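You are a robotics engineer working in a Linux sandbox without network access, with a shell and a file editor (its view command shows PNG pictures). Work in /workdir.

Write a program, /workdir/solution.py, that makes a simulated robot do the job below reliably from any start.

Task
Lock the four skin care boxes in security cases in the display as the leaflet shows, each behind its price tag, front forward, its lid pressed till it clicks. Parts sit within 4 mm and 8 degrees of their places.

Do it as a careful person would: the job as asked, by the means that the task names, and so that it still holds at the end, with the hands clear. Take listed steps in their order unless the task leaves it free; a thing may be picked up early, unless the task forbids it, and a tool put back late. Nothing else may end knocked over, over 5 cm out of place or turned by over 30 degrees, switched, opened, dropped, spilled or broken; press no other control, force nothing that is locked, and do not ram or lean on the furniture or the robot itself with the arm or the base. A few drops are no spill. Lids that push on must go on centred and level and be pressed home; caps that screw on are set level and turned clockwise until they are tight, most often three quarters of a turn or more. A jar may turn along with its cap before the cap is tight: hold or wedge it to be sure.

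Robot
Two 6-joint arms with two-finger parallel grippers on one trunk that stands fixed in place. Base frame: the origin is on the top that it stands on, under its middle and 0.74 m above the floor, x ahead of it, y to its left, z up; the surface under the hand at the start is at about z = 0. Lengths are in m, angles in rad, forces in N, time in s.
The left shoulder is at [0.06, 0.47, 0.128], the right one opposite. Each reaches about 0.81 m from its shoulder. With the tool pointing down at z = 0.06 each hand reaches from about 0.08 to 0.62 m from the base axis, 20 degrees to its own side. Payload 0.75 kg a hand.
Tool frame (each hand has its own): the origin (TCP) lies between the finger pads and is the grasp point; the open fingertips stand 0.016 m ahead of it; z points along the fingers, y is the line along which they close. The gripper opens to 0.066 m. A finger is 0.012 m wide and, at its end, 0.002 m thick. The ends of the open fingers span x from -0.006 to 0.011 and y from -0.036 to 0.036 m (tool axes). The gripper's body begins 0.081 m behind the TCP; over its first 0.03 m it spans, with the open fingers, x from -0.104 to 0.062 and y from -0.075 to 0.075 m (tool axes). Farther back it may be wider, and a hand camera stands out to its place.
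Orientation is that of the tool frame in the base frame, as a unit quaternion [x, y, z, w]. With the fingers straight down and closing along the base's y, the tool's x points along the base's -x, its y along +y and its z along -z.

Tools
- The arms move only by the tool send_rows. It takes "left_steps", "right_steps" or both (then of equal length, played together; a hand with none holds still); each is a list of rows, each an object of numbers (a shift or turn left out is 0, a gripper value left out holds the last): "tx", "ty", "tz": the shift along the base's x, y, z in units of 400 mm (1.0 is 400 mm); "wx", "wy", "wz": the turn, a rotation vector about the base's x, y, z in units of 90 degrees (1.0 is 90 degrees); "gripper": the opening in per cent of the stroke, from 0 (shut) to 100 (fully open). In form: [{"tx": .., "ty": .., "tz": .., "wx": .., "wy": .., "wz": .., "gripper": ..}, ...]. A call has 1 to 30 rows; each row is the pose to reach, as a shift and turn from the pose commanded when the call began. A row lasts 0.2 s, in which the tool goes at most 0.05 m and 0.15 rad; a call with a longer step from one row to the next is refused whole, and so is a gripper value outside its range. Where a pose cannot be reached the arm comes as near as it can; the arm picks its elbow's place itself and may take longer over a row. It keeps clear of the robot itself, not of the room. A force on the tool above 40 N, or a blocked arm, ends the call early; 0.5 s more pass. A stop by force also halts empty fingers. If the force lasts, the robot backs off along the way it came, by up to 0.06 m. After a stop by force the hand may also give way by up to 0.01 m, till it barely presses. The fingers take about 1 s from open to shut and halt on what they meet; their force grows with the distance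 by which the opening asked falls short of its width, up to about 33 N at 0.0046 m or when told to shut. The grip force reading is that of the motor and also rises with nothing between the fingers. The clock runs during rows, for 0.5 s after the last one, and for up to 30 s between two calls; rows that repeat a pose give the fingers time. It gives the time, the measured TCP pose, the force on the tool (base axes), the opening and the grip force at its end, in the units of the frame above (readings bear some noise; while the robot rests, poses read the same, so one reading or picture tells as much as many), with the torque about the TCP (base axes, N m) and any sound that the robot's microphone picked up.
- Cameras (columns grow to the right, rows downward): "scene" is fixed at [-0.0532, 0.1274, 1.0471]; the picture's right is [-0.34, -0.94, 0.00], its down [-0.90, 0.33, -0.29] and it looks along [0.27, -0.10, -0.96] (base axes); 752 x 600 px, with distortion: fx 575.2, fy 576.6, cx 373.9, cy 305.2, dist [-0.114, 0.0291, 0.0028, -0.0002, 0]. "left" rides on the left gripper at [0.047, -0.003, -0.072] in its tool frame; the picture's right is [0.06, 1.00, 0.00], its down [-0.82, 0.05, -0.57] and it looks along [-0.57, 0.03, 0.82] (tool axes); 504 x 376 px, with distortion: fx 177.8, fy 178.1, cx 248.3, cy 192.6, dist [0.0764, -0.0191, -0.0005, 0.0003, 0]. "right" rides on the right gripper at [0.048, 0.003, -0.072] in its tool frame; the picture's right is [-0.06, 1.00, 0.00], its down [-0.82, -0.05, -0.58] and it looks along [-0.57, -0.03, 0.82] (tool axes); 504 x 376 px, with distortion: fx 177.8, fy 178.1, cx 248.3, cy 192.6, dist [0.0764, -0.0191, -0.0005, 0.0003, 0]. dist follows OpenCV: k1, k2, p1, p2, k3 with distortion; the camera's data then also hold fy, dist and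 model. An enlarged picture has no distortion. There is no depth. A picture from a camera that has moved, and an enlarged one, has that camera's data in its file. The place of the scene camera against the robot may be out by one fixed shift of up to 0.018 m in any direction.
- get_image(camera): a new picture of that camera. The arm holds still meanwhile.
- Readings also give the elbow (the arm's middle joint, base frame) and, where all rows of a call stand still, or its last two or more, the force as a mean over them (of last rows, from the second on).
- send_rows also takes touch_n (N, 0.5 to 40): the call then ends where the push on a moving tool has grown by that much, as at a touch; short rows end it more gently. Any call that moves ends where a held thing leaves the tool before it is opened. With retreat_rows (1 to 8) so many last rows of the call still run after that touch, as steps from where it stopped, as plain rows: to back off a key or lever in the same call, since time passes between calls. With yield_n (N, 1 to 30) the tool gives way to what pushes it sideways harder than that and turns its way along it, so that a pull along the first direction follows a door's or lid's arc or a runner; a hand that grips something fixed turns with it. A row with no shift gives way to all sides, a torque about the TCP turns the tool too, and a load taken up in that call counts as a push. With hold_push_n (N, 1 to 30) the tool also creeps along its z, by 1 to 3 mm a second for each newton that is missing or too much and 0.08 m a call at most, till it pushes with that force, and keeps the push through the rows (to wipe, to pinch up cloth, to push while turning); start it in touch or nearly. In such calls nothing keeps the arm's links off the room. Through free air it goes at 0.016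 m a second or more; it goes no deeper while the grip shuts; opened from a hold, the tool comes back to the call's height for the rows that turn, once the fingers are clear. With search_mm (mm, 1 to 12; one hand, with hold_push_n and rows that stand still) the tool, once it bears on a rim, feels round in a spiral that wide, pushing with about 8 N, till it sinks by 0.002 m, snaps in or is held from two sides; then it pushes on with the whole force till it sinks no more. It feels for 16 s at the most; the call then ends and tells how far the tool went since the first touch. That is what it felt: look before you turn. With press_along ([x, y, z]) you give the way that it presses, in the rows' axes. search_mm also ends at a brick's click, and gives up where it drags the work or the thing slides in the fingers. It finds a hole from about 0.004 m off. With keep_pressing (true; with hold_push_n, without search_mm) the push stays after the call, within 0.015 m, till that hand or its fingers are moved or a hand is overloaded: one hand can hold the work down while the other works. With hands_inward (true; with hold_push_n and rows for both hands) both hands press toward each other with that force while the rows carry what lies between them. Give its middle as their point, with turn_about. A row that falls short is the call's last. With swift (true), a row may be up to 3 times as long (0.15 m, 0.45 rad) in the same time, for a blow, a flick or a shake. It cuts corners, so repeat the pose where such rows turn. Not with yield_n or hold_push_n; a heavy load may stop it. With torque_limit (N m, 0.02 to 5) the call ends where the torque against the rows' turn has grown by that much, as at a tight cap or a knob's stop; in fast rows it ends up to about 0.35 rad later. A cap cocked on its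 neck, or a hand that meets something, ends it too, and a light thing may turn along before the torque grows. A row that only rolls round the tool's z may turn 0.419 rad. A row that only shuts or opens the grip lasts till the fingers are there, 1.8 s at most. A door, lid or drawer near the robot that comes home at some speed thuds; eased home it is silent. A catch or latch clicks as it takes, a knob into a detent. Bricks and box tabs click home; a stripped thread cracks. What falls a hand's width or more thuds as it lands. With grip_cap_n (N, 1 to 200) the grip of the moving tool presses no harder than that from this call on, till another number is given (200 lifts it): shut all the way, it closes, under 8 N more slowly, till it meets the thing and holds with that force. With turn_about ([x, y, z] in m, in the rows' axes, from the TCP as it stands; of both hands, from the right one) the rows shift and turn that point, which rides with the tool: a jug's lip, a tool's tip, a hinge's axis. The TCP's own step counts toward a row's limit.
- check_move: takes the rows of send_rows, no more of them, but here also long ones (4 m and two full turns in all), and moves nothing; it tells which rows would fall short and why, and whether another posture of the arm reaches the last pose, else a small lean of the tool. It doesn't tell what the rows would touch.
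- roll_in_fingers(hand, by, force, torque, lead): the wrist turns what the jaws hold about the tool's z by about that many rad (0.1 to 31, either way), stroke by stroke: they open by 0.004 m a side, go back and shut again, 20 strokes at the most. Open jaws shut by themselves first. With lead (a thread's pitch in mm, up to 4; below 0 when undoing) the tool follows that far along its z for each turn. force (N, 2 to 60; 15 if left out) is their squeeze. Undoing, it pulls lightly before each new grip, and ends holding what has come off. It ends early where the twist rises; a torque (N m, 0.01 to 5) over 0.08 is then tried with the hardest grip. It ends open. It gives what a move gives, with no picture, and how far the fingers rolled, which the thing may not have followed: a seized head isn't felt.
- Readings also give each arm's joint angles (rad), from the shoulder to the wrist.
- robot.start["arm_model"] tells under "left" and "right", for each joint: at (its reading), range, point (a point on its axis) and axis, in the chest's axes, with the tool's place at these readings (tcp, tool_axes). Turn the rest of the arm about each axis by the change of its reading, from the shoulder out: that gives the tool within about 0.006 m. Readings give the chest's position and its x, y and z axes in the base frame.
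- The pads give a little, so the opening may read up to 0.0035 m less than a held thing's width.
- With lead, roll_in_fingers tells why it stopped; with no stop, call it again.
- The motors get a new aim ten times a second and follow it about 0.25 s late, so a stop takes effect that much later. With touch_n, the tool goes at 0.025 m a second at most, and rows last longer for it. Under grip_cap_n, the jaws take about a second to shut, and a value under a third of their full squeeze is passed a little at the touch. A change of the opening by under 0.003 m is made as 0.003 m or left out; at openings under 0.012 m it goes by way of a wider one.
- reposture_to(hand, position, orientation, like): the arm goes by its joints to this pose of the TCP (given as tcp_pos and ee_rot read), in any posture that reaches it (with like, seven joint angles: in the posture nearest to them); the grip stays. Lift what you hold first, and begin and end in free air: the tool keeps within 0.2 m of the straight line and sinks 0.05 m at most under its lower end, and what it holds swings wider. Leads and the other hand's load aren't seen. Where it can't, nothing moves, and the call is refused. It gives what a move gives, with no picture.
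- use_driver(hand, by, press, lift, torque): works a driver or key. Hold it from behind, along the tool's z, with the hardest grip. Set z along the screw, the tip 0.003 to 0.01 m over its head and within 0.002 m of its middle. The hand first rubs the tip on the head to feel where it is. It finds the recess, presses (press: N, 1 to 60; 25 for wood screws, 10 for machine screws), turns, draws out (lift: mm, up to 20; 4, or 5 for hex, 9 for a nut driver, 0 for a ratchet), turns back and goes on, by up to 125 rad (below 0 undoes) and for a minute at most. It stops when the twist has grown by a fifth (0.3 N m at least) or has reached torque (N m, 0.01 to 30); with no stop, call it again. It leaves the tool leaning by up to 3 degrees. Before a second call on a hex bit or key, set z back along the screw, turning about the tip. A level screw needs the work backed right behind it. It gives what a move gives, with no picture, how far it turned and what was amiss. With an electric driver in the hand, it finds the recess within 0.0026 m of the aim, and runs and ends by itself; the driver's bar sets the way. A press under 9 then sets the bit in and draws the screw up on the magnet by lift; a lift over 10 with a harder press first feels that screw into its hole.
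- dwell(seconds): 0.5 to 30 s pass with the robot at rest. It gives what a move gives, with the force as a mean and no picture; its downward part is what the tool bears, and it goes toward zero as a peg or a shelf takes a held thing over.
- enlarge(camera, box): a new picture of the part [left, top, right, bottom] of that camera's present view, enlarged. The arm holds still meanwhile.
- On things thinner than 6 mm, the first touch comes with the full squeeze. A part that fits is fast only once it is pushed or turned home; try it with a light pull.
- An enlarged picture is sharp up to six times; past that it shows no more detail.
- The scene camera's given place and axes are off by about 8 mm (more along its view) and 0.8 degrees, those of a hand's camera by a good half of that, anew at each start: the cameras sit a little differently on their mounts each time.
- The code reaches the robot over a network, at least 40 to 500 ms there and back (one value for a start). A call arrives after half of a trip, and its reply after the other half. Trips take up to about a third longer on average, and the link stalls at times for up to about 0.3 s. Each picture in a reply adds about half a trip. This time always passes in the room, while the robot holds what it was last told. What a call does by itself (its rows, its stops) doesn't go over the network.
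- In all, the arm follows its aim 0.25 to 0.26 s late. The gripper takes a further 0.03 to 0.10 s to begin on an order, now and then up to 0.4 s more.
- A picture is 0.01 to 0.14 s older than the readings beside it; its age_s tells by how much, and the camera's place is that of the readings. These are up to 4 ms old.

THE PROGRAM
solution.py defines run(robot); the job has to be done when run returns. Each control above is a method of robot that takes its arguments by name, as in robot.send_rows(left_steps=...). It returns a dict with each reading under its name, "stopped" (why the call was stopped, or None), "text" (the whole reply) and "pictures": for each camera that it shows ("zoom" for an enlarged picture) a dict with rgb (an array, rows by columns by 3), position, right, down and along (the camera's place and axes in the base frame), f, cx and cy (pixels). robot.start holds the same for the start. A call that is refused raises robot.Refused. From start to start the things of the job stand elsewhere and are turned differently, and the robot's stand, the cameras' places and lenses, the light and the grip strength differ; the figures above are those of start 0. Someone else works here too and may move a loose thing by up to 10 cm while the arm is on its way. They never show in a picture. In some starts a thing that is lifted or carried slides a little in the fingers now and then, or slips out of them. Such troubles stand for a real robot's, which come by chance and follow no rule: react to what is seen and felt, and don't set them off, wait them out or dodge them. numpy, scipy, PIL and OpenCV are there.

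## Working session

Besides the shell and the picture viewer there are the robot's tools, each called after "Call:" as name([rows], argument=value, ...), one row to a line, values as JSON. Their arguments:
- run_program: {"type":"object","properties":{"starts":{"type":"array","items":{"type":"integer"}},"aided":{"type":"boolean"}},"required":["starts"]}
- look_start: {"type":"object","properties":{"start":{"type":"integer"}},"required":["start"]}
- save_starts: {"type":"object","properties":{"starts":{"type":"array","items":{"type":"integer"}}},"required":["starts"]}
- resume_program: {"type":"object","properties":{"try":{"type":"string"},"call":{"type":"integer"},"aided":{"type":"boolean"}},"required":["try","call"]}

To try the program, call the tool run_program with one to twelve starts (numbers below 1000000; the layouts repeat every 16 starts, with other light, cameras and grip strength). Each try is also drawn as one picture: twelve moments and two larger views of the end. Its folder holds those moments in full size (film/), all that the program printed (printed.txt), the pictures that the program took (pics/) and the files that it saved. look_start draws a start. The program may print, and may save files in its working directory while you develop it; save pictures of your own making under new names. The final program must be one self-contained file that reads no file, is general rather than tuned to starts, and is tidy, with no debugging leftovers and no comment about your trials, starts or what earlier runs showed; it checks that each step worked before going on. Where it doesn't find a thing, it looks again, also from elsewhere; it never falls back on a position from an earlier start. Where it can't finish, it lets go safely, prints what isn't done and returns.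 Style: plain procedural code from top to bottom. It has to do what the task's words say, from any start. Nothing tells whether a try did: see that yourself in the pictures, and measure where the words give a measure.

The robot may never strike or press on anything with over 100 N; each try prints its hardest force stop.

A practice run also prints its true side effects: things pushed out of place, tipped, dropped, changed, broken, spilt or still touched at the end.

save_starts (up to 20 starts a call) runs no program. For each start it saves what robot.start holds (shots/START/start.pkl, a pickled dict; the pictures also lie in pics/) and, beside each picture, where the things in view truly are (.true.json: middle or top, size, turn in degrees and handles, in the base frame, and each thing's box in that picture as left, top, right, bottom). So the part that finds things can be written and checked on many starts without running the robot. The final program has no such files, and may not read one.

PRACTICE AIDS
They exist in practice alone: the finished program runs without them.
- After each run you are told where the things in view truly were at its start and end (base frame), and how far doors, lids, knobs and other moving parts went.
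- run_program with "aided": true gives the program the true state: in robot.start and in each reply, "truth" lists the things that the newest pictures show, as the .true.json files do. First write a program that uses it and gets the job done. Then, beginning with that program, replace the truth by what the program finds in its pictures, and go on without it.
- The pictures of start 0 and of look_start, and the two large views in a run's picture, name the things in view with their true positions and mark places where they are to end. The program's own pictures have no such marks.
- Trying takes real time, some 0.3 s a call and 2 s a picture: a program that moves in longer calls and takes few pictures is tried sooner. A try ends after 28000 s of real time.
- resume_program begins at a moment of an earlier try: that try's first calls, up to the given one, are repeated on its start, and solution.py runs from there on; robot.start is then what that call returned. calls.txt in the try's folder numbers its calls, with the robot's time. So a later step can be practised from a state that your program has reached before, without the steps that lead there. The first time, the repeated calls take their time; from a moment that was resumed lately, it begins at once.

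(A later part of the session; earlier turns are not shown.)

View /workdir/view/a.png

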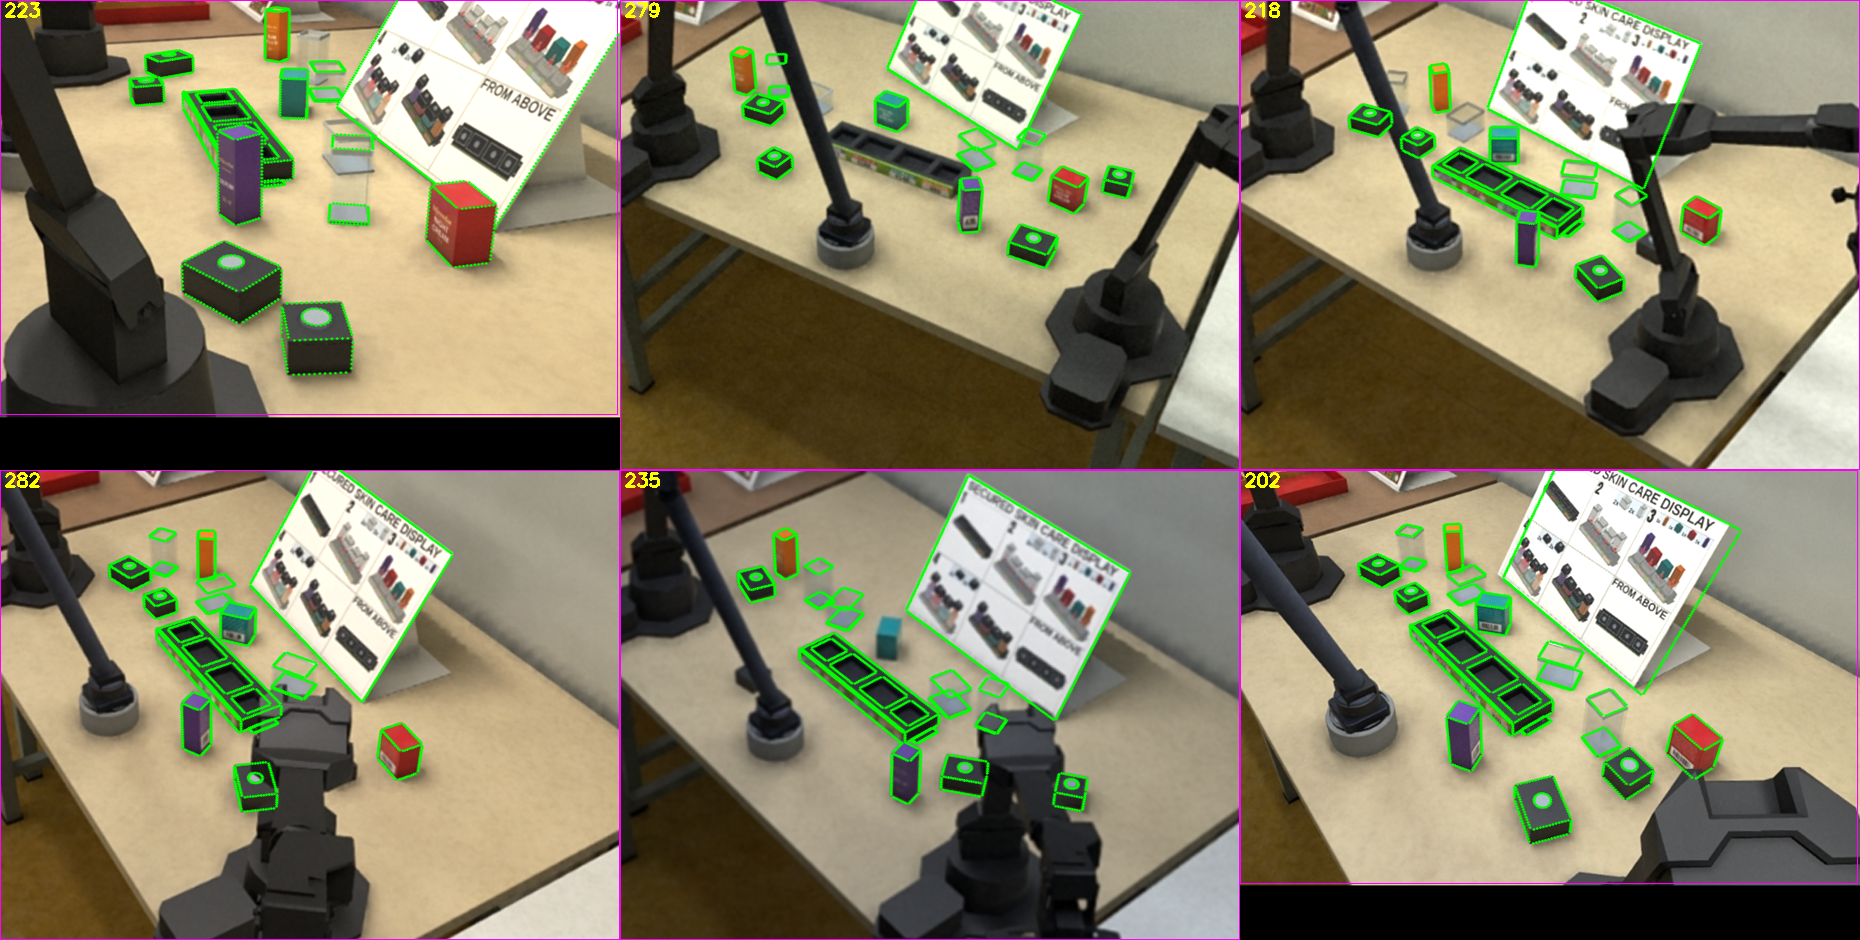

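```bash
cd /workdir; wc -l src/*; cat src/00_head.py src/10_models.py src/20_vision.py
```

```text
    82 src/00_head.py
   156 src/10_models.py
   243 src/20_vision.py
   214 src/25_search.py
   172 src/27_fallen.py
    52 src/30_arm.py
    88 src/35_motion.py
   225 src/40_eyes.py
   339 src/50_plan.py
   232 src/60_act.py
   147 src/70_find.py
   118 src/90_main.py
  2068 total
"""Lock four skin care boxes in security cases in a display.

Order of work, as on the leaflet: cases into the pockets, boxes into the cases, lids pressed on.
Places come from fitting edge models of the parts to the pictures.  The scene camera finds
the parts; the hand camera then measures the hand, the held part and its place before every grip
and every insertion.
"""
import itertools

import cv2
import numpy as np
from scipy.spatial.transform import Rotation

MM = 0.001
DEG = np.pi / 180
HANDS = ("left", "right")
UP = np.array([0.0, 0.0, 1.0])
STROKE = 0.066
SHOULDER = {"left": np.array([0.06, 0.47, 0.128]), "right": np.array([0.06, -0.47, 0.128])}


class Trouble(Exception):
    """A step did not work."""


# ---------------------------------------------------------------- poses

def rot_x(a):
    c, s = np.cos(a), np.sin(a)
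    return np.array([[1.0, 0, 0], [0, c, -s], [0, s, c]])


def rot_y(a):
    c, s = np.cos(a), np.sin(a)
    return np.array([[c, 0, s], [0, 1.0, 0], [-s, 0, c]])


def rot_z(a):
    c, s = np.cos(a), np.sin(a)
    return np.array([[c, -s, 0], [s, c, 0], [0, 0, 1.0]])


def pose(p=(0, 0, 0), R=np.eye(3)):
    T = np.eye(4)
    T[:3, :3] = R
    T[:3, 3] = p
    return T


def inverse(T):
    return pose(-T[:3, :3].T @ T[:3, 3], T[:3, :3].T)


def place(T, points):
    return np.asarray(points) @ T[:3, :3].T + T[:3, 3]


def shifted(T, by):
    return pose(T[:3, 3] + by, T[:3, :3])


def nudged(T, d):
    """T shifted by d[:3] and turned about its own origin by the rotation vector d[3:]."""
    return pose(T[:3, 3] + d[:3], cv2.Rodrigues(np.array(d[3:], float))[0] @ T[:3, :3])


def offset(A, B):
    """The nudge that takes B to A."""
    return np.r_[A[:3, 3] - B[:3, 3], Rotation.from_matrix(A[:3, :3] @ B[:3, :3].T).as_rotvec()]


def spread(shift_mm, turn_deg):
    """Covariance of a nudge from its standard deviations."""
    return np.diag(np.r_[np.ones(3) * shift_mm * MM, np.ones(3) * turn_deg * DEG] ** 2)


def norm(v):
    return np.linalg.norm(v, axis=-1)


def unit(v):
    return v / (norm(v)[..., None] + 1e-12)


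# ---------------------------------------------------------------- shapes of the things
# A thing's frame lies in the middle of its bounding box, z up, its front towards -y.

SIZE = {name: np.array(size) * MM for name, size in {
    "tall case": (42, 42, 86), "wide case": (64, 48, 50),
    "tall lid": (48, 48, 34), "wide lid": (70, 54, 34),
    "serum": (34, 34, 98), "night cream": (56, 40, 62),
    "day cream": (56, 40, 62), "sun fluid": (34, 34, 98),
    "display": (305, 80.2, 26), "leaflet": (420.5, 300.7, 3)}.items()}
BOXES = ("serum", "night cream", "day cream", "sun fluid")
CASE_FLOOR, CASE_WALL, CASE_BAND, LID_KNOB, POCKET_FLOOR, BOX_FOOT = np.array([3, 1.3, 7, 3, 8, 4]) * MM
# The display's pockets from the robot's left to its right: place along the display, size, box.
POCKETS = ((-117.4 * MM, "tall", "serum"), (-44.15 * MM, "wide", "night cream"),
           (44.15 * MM, "wide", "day cream"), (117.4 * MM, "tall", "sun fluid"))
# A finger's outline as its hand's camera sees it, in tool axes, with y counted from its pad.
FINGER = np.array([(-25.2, 6.5, -50.1), (-2.2, 0.4, 16.9), (8.5, 0.1, 15.1), (19.2, 22.5, -36.7)]) * MM

# The middle of the pads in tool axes.
PAD = np.array([3, 0, 8]) * MM

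# Weights on red, green and blue under which a material stands out from what lies round it.
LIGHT = np.array([0.33, 0.34, 0.33])
CLEAR = np.array([-0.9, 0.0, 1.5])
GREY = np.array([-1.0, 0.0, 1.25])
RIM = np.array([-0.35, 0.2, 1.0])
GREEN = np.array([-0.3, 1.0, -0.7])
TINT = {"serum": np.array([-0.1, -0.9, 0.8]), "night cream": np.array([0.5, -0.9, -0.1]),
        "day cream": np.array([-1.0, 0.3, 0.4]), "sun fluid": np.array([0.8, -0.3, -0.8])}


def edge(a, b, inward, normal, other, outline, crease=(0, 0, 0), width=0.0):
    """An edge of the face with this normal; other is the normal of the face beyond it.

    outline and crease weigh the colours where that other face is turned away and where it is seen.
    With a width, it is a thin line and not a step.
    """
    return np.r_[a, b, inward, normal, other, outline, crease, width]


def block_edges(middle, size, colour):
    edges = []
    for i, j in itertools.permutations(range(3), 2):
        ei, ej, ek = np.eye(3)[[i, j, 3 - i - j]]
        for si, sj in itertools.product((-1, 1), repeat=2):
            m = middle + (si * ei + sj * ej) * size / 2
            edges.append(edge(m - ek * size / 2, m + ek * size / 2, -sj * ej, si * ei, sj * ej, colour, LIGHT))
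    return edges


def outline_edges(corners, colour, normal=UP, width=0.0):
    middle = np.mean(corners, axis=0)
    return [edge(a, b, unit(middle - (a + b) / 2), normal, -normal, colour, width=width)
            for a, b in zip(corners, np.roll(corners, 1, axis=0))]


def prism_edges(corners, height, colour):
    """The upper and the lower edge of each side of a prism; its corners run anticlockwise."""
    edges = []
    for a, b in zip(corners, np.roll(corners, -1, axis=0)):
        out = unit(np.cross(b - a, UP))
        edges += [edge(a + UP * height, b + UP * height, -out, UP, out, colour), edge(a, b, UP, out, -UP, colour)]
    return edges


def rectangle(x, y, z, half_x, half_y):
    return np.array([[x + i * half_x, y + j * half_y, z] for i, j in ((-1, -1), (1, -1), (1, 1), (-1, 1))])


def circle(x, y, z, radius, n):
    a = np.arange(n) * 2 * np.pi / n
    radius = radius / np.cos(np.pi / n)
    return np.c_[x + radius * np.cos(a), y + radius * np.sin(a), np.full(n, z)]


def finger_outline(side, opening):
    return (FINGER + [0, opening / 2, 0]) * [1, side, 1]


def shape_from(edges, blocks):
    """A shape: samples every few millimetres along its edges, and its opaque blocks (middle, size)."""
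    edges = np.array(edges)
    count = np.maximum(1, (norm(edges[:, 3:6] - edges[:, :3]) - 2 * MM) // (4 * MM)).astype(int)
    number = np.repeat(np.arange(len(edges)), count)
    e = edges[number]
    share = np.concatenate([(np.arange(n) + 1.0) / (n + 1) for n in count])[:, None]
    return dict(point=e[:, :3] + share * (e[:, 3:6] - e[:, :3]), along=unit(e[:, 3:6] - e[:, :3]),
                inward=e[:, 6:9], normal=e[:, 9:12], other=e[:, 12:15], outline=e[:, 15:18],
                crease=e[:, 18:21], width=e[:, 21], number=number, blocks=blocks)


def build_shape(kind):
    size = SIZE[kind]
    top = size[2] / 2
    if kind in BOXES:
        blocks = [(np.zeros(3), size)]
        edges = block_edges(*blocks[0], TINT[kind])
    elif kind.endswith("lid"):
        blocks = [(-UP * LID_KNOB / 2, size - UP * LID_KNOB)]
        edges = block_edges(*blocks[0], -LIGHT) + outline_edges(circle(0, 0, top, 11 * MM, 20), LIGHT)
    elif kind.endswith("case"):
        blocks = [(UP * (CASE_FLOOR / 2 - top), np.r_[size[:2], CASE_FLOOR])]
        edges = block_edges(*blocks[0], CLEAR)
        edges += outline_edges(rectangle(0, 0, top, *(size[:2] / 2 - 0.2 * MM)), RIM, width=1.3 * MM)
    elif kind == "leaflet":
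        blocks = [(np.zeros(3), size)]
        edges = outline_edges(rectangle(0, 0, top, *size[:2] / 2), LIGHT)
    else:
        rail = np.array([size[0], 3.75 * MM, 27.3 * MM])
        blocks = [(np.zeros(3), size), (np.array([0, -size[1] - rail[1], rail[2] - size[2]]) / 2, rail)]
        edges = block_edges(*blocks[0], -LIGHT) + block_edges(*blocks[1], GREEN)
        for x, form, _ in POCKETS:
            edges += outline_edges(rectangle(x, 0, top, *(SIZE[form + " case"][:2] / 2 + 4.25 * MM)), -LIGHT)
        tab = np.array([14, 49.6, 2]) * MM
        for side in (-1, 1):
            edges += block_edges(np.array([side * (size[0] + tab[0]), 0, tab[2] - size[2]]) / 2, tab, -LIGHT)
    return shape_from(edges, blocks)


def side_on_case(kind):
    """A case that is seen from the side shows only its floor and the band round its mouth."""
    size, blocks = SIZE[kind], SHAPE[kind]["blocks"]
    edges = block_edges(*blocks[0], GREY)
    for i, side in itertools.product((0, 1), (-1, 1)):
        across = np.eye(3)[i]
        band = np.r_[size[:2], CASE_BAND] * (1 - across) + across * CASE_WALL
        middle = UP * (size[2] - CASE_BAND) / 2 + side * across * (size - CASE_WALL) / 2
        edges += [e for e in block_edges(middle, band, GREY) if e[1 - i] != e[4 - i]]
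    return shape_from(edges, blocks)


def stand_shape():
    """What stands fixed on the table, in the base frame: the arms' plates with what they bear, and the foot of the post."""
    half = np.array([(102.3, 42.4, 0), (42.4, 102.3, 0), (-42.4, 102.3, 0), (-90, 54.5, 0), (-177, 54.5, 0), (-197, 34.5, 0)]) * MM
    edges, blocks = prism_edges(circle(0, 0, 0, 49.3 * MM, 16), 0, np.array([-0.8, -0.3, 0.3]))[1::2], []
    for foot in [SHOULDER[hand] * [1, 1, 0] for hand in HANDS]:
        edges += prism_edges(np.r_[half, half[::-1] * [1, -1, 1]] + foot, 9 * MM, -LIGHT)
        blocks += [(foot + (0, 0, 0.04), np.array([0.125, 0.125, 0.08])), (foot + (-0.129, 0, 0.028), np.array([0.122, 0.082, 0.056]))]
    return shape_from(edges, blocks)


def upright(T):
    return T[2, 2] > 0.9


def side_on(thing, eye):
    """Whether a thing is a fallen case that is seen from the side."""
    T = thing["pose"]
    return bool(thing.get("tumbled") and "case" in thing["kind"] and unit(eye - T[:3, 3]) @ T[:3, 2] < 0.75)


SHAPE = {kind: build_shape(kind) for kind in SIZE}
SHAPE.update({kind + " side on": side_on_case(kind) for kind in ("tall case", "wide case")})
SHAPE["fingers"] = shape_from([e for side in (-1, 1) for e in outline_edges(finger_outline(side, STROKE), -LIGHT, -UP)[1:]], [])
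SHAPE["stand"] = stand_shape()


# ---------------------------------------------------------------- fitting shapes to pictures

def prepare(raw):
    """A picture without distortion, with its camera's given pose."""
    rgb = raw["rgb"].astype(np.float32)
    h, w = rgb.shape[:2]
    free = np.ones((h, w), np.uint8)
    if "dist" in raw:
        given = np.array([[raw["f"], 0, raw["cx"]], [0, raw["fy"], raw["cy"]], [0, 0, 1]])
        plain = np.array([[raw["f"], 0, raw["cx"]], [0, raw["f"], raw["cy"]], [0, 0, 1]])
        u, v = cv2.initUndistortRectifyMap(given, np.array(raw["dist"], float), None, plain, (w, h), cv2.CV_32FC1)
        rgb = cv2.remap(rgb, u, v, cv2.INTER_CUBIC, borderMode=cv2.BORDER_REPLICATE)
        free = ((u >= 0) & (u <= w - 1) & (v >= 0) & (v <= h - 1)).astype(np.uint8)
    free = cv2.erode(free, np.ones((5, 5), np.uint8), borderValue=0)
    axes = Rotation.from_matrix(np.c_[raw["right"], raw["down"], raw["along"]]).as_matrix()
    return dict(rgb=cv2.GaussianBlur(rgb, (0, 0), 0.6), free=free, f=raw["f"], barrel=raw.get("dist", [0, 0])[:2],
                centre=np.array([raw["cx"], raw["cy"]]), given=pose(raw["position"], axes))


def project(picture, camera, points):
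    """Pixels and depths of points."""
    local = (np.asarray(points) - camera[:3, 3]) @ camera[:3, :3]
    depth = np.maximum(local[..., 2], 1e-3)
    return picture["centre"] + picture["f"] * local[..., :2] / depth[..., None], depth


def pixels_at(image, uv):
    flat = uv.reshape(len(uv), -1, 2).astype(np.float32)
    values = cv2.remap(image, flat, None, cv2.INTER_LINEAR, borderMode=cv2.BORDER_REPLICATE)
    return values.reshape(uv.shape[:-1] + image.shape[2:])


def in_view(picture, uv):
    h, w = picture["free"].shape
    at = np.clip(np.rint(uv), 0, [w - 1, h - 1]).astype(int)
    return picture["free"][at[..., 1], at[..., 0]] > 0


def solid_blocks(things):
    return [(thing["pose"] @ pose(middle), size) for thing in things for middle, size in SHAPE[thing["kind"]]["blocks"]]


def hidden(eye, points, blocks, margin=-0.3 * MM):
    """Which points have one of the blocks between them and the eye."""
    result = np.zeros(len(points), bool)
    for T, size in blocks:
        start = (eye - T[:3, 3]) @ T[:3, :3]
        way = (points - eye) @ T[:3, :3] + 1e-12
        a, b = (-size / 2 - margin - start) / way, (size / 2 + margin - start) / way
        enter, leave = np.minimum(a, b).max(axis=1), np.maximum(a, b).min(axis=1)
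        result |= (enter < leave) & (leave > 0) & (enter < 1)
    return result


def visible_edges(picture, camera, thing, others=()):
    """The edge samples of a thing that the picture should show."""
    T, eye = thing["pose"], camera[:3, 3]
    shape = SHAPE[thing["kind"] + " side on" * side_on(thing, eye)]
    sight = unit(place(inverse(T), eye) - shape["point"])
    facing, beyond = (shape["normal"] * sight).sum(1), (shape["other"] * sight).sum(1)
    higher = (shape["normal"] - shape["other"]) @ T[2, :3] > 0.7
    keep = np.flatnonzero((facing > 0) & ((beyond <= 0) | (higher & (beyond > 0.1))))
    points = place(T, shape["point"][keep])
    uv, depth = project(picture, camera, points)
    good = in_view(picture, uv) & (depth > 0.02)
    if good.any():
        good[good] = ~(hidden(eye, points[good], solid_blocks([thing]))
                       | hidden(eye, points[good], solid_blocks(o for o in others if o is not thing), 0.5 * MM))
    keep, points, uv, depth = keep[good], points[good], uv[good], depth[good]
    run = project(picture, camera, points + MM * shape["along"][keep] @ T[:3, :3].T)[0] - uv
    across = unit(run)[:, ::-1] * [-1, 1]
    inward = project(picture, camera, points + MM * shape["inward"][keep] @ T[:3, :3].T)[0] - uv
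    reach = (across * inward).sum(1)
    return dict(point=shape["point"][keep], uv=uv, depth=depth, run=run, across=across * np.where(reach < 0, -1, 1)[:, None],
                colour=np.where(beyond[keep, None] <= 0, shape["outline"][keep], shape["crease"][keep]),
                width=shape["width"][keep] / MM * np.abs(reach), line=shape["width"][keep] > 0,
                sure=beyond[keep] <= 0, number=shape["number"][keep], weight=np.clip(norm(run) * 4 / 5, 0, 1))


def edge_response(picture, edges, reach):
    """How well each sample's edge shows at whole pixels from -reach to reach across it."""
    gap = np.where(edges["line"], np.clip(np.rint(edges["width"] / 2 + 1.3), 2, 6), 1).astype(int)
    pad = int(gap.max())
    steps = np.arange(-reach - pad, reach + pad + 1)
    run = unit(edges["run"]) * np.clip(norm(edges["run"]) * 0.8, 0.8, 3)[:, None]
    uv = (edges["uv"][:, None, None] + steps[:, None, None] * edges["across"][:, None, None]
          + np.arange(-2, 3)[:, None] * run[:, None, None])
    profile = np.einsum("nstc,nc->ns", pixels_at(picture["rgb"], uv), edges["colour"]) / 5
    at = np.arange(pad, pad + 2 * reach + 1)
    inner = np.take_along_axis(profile, at + gap[:, None], axis=1)
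    outer = np.take_along_axis(profile, at - gap[:, None], axis=1)
    ridge = 1.5 * (profile[:, at] - 0.65 * np.maximum(inner, outer) - 0.35 * np.minimum(inner, outer))
    response = np.where(edges["line"][:, None], ridge, inner - outer)
    return response * in_view(picture, uv[:, at, 2])


def edge_points(picture, edges, reach):
    """For each sample, the best edge within reach: its distance in pixels and how far to trust it."""
    response = edge_response(picture, edges, reach + 1)
    before, middle, after = response[:, :-2], response[:, 1:-1], response[:, 2:]
    steps = np.arange(-reach, reach + 1)
    merit = np.sqrt(np.maximum(middle, 0)) * np.exp(-0.7 * (steps / reach) ** 2)
    merit *= (middle >= before) & (middle > after) & (before != 0) & (after != 0)
    best = merit.argmax(axis=1)
    rows = np.arange(len(best))
    a, b, c = before[rows, best], middle[rows, best], after[rows, best]
    distance = steps[best] + np.clip(0.5 * (a - c) / np.minimum(a - 2 * b + c, -1e-6), -0.5, 0.5)
    return distance, np.clip((b - 2.0) / 6.0, 0, 1) * (merit[rows, best] > 0)


def pixel_gradient(picture, camera, points, across):
    """Change of each point's pixel across its edge per metre that the point moves."""
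    local = (points - camera[:3, 3]) @ camera[:3, :3]
    slope = np.c_[across, -(across * local[:, :2]).sum(1) / local[:, 2]] * (picture["f"] / local[:, 2:])
    return slope @ camera[:3, :3].T


def steady(T):
    """A camera whose pose is not to be refined."""
    return dict(pose=T, cov=spread(0.001, 0.001))


def fit(pictures, camera, things, reaches=(8, 5, 3, 2, 2), others=()):
    """Refine a camera and things on pictures of that camera.

    Each is a dict with a pose and its covariance; an optional "prior" is the pose that the covariance
    belongs to.  A thing marked "held" rides with the camera.  Refined copies come back, the things
    with "support", the share of their expected edges that was found, and "seen", the amount of them.
    """
    bodies = [dict(body) for body in [camera] + list(things)]
    priors = [body.pop("prior", body["pose"]) for body in bodies]
    trusts = [np.linalg.inv(body["cov"]) for body in bodies]
    first = bodies[0]["pose"]
    size = 6 * len(bodies)
    for reach in reaches:
        found = []
        for k, thing in enumerate(bodies[1:], 1):
            for picture in pictures:
                edges = visible_edges(picture, bodies[0]["pose"], thing, bodies[1:] + list(others))
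                if len(edges["uv"]) >= 4:
                    distance, trust = edge_points(picture, edges, reach)
                    share = np.bincount(edges["number"], edges["weight"])[edges["number"]]
                    noise = 0.3 ** 2 + (0.15 * MM * picture["f"] / edges["depth"]) ** 2
                    found.append(dict(edges, k=k, picture=picture, trust=trust, noise=noise,
                                      goal=edges["uv"] + distance[:, None] * edges["across"],
                                      worth=edges["weight"] / np.maximum(1, share / 3) / noise))
        for narrow in (1.0, 0.7, 0.5):
            H, g = np.zeros((size, size)), np.zeros(size)
            eye = bodies[0]["pose"]
            carried = eye @ inverse(first)
            for k, body in enumerate(bodies):
                block = slice(6 * k, 6 * k + 6)
                H[block, block] += trusts[k]
                g[block] += trusts[k] @ offset(carried @ priors[k] if body.get("held") else priors[k], body["pose"])
            for m in found:
                thing = bodies[m["k"]]
                points = place(thing["pose"], m["point"])
                m["miss"] = ((m["goal"] - project(m["picture"], eye, points)[0]) * m["across"]).sum(1)
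                slope = pixel_gradient(m["picture"], eye, points, m["across"])
                J = np.c_[-slope, -np.cross(points - eye[:3, 3], slope), slope, np.cross(points - thing["pose"][:3, 3], slope)]
                if thing.get("held"):
                    J[:, :6] = 0
                scale = np.maximum(0.5 * reach * narrow, 1.5 * np.sqrt(m["noise"]))
                w = m["worth"] * m["trust"] / (1 + (m["miss"] / scale) ** 2) ** 2
                at = np.r_[0:6, 6 * m["k"]:6 * m["k"] + 6]
                H[np.ix_(at, at)] += (J.T * w) @ J
                g[at] += (J.T * w) @ m["miss"]
            step = np.linalg.solve(H, g).reshape(-1, 6)
            for body, d in zip(bodies, step):
                body["pose"] = nudged(body["pose"], d)
            for thing in bodies[1:]:
                if thing.get("held"):
                    thing["pose"] = bodies[0]["pose"] @ inverse(eye) @ thing["pose"]
    cov = np.linalg.inv(H)
    for k, body in enumerate(bodies):
        own = [m for m in found if m["k"] == k]
        body["cov"] = cov[6 * k:6 * k + 6, 6 * k:6 * k + 6]
        body["seen"] = sum(m["weight"] @ m["sure"] for m in own)
        matched = sum((m["weight"] * m["trust"]) @ (m["sure"] & (m["miss"] ** 2 < 9 * m["noise"])) for m in own)
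        body["support"] = min(1, matched / max(body["seen"], 1e-6) * (1.25 if side_on(body, eye[:3, 3]) else 1))
    return bodies[0], bodies[1:]


def best_shifts(picture, edge_sets, radius, step, count=3):
    """The shifts in pixels under which the edges match the picture best, with their scores from 0 to 1."""
    edges = {key: np.concatenate([e[key] for e in edge_sets]) for key in edge_sets[0]}
    if edges["weight"].sum() < 3:
        return []
    marks = np.linspace(0, edges["weight"].sum(), int(min(edges["weight"].sum() * 1.5, 260)) + 2)[1:-1]
    edges = {key: value[np.searchsorted(np.cumsum(edges["weight"]), marks)] for key, value in edges.items()}
    if ("soft", step) not in picture:
        picture["soft", step] = cv2.GaussianBlur(picture["rgb"], (0, 0), 0.55 * step)
    ticks = np.arange(-int(radius / step), int(radius / step) + 1) * step
    shifts = np.stack(np.meshgrid(ticks, ticks), axis=-1)
    uv = (edges["uv"][:, None] + shifts.reshape(-1, 2)).astype(np.float32)
    gap = np.where(edges["line"], np.maximum(edges["width"] / 2 + 1.3, 1.3 * step), max(1, 0.7 * step))
    side = (gap[:, None] * edges["across"])[:, None].astype(np.float32)
    inner, middle, outer = [(pixels_at(picture["soft", step], uv + s * side) @ edges["colour"][:, :, None].astype(np.float32))[..., 0]
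                            for s in (1, 0, -1)]
    response = np.where(edges["line"][:, None], 2 * (middle - 0.65 * np.maximum(inner, outer) - 0.35 * np.minimum(inner, outer)), inner - outer)
    score = np.where(in_view(picture, uv), np.tanh(np.maximum(response, -5) / 10), 0.1).mean(axis=0).reshape(len(ticks), -1)
    score = (score * (1 - 0.15 * (norm(shifts) / radius) ** 2)).astype(np.float32)
    peaks = np.argwhere(score >= cv2.dilate(score, np.ones((5, 5), np.uint8)))
    peaks = sorted(peaks, key=lambda at: -score[at[0], at[1]])[:count]
    return [(shifts[i, j], float(score[i, j])) for i, j in peaks]


def swung(picture, camera, uv, shift):
    """The camera turned so that what it shows at uv moves by shift."""
    before, after = [unit(np.r_[at - picture["centre"], picture["f"]]) for at in (uv, uv + shift)]
    return nudged(camera, np.r_[0, 0, 0, camera[:3, :3] @ np.cross(after, before)])


def align(picture, camera, things, others, blur):
    """Fit a camera whose aim may be out by so many pixels; the best fit comes back."""
    eye = camera["pose"]
    guesses = [(0, eye)]
    if blur > 4:
        step = max(2, round(blur / 12))
        roll = 2 * np.sqrt(eye[:3, 2] @ camera["cov"][3:, 3:] @ eye[:3, 2])
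        guesses = []
        for turn in np.arange(-int(roll / 0.04), int(roll / 0.04) + 1) * 0.04:
            rolled = eye @ pose(R=rot_z(turn))
            edges = [visible_edges(picture, rolled, thing, others) for thing in things if not thing.get("held")]
            for shift, score in best_shifts(picture, edges, blur, step) if edges else []:
                middle = np.concatenate([e["uv"] for e in edges]).mean(axis=0)
                guesses.append((score, swung(picture, rolled, middle, shift)))
        guesses = sorted(guesses, key=lambda guess: -guess[0])[:4] or [(0, eye)]
    fits = []
    for _, guess in guesses:
        start = [dict(thing, pose=guess @ inverse(eye) @ thing["pose"]) if thing.get("held") else thing for thing in things]
        fits.append(fit([picture], dict(camera, pose=guess, prior=eye), start, (8, 6, 4, 3, 2, 2) if blur > 4 else (5, 3, 2, 2), others))
        if match(fits[-1][1]) > 0.75:
            break
    return max(fits, key=lambda result: match(result[1]))


def match(things):
    """The share of the expected edges of these fitted things that was found, if they are enough to go by."""
    seen = np.array([min(thing["seen"], 60) * (not thing.get("held")) for thing in things])
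    return seen @ [thing["support"] for thing in things] / max(seen.sum(), 14)
```

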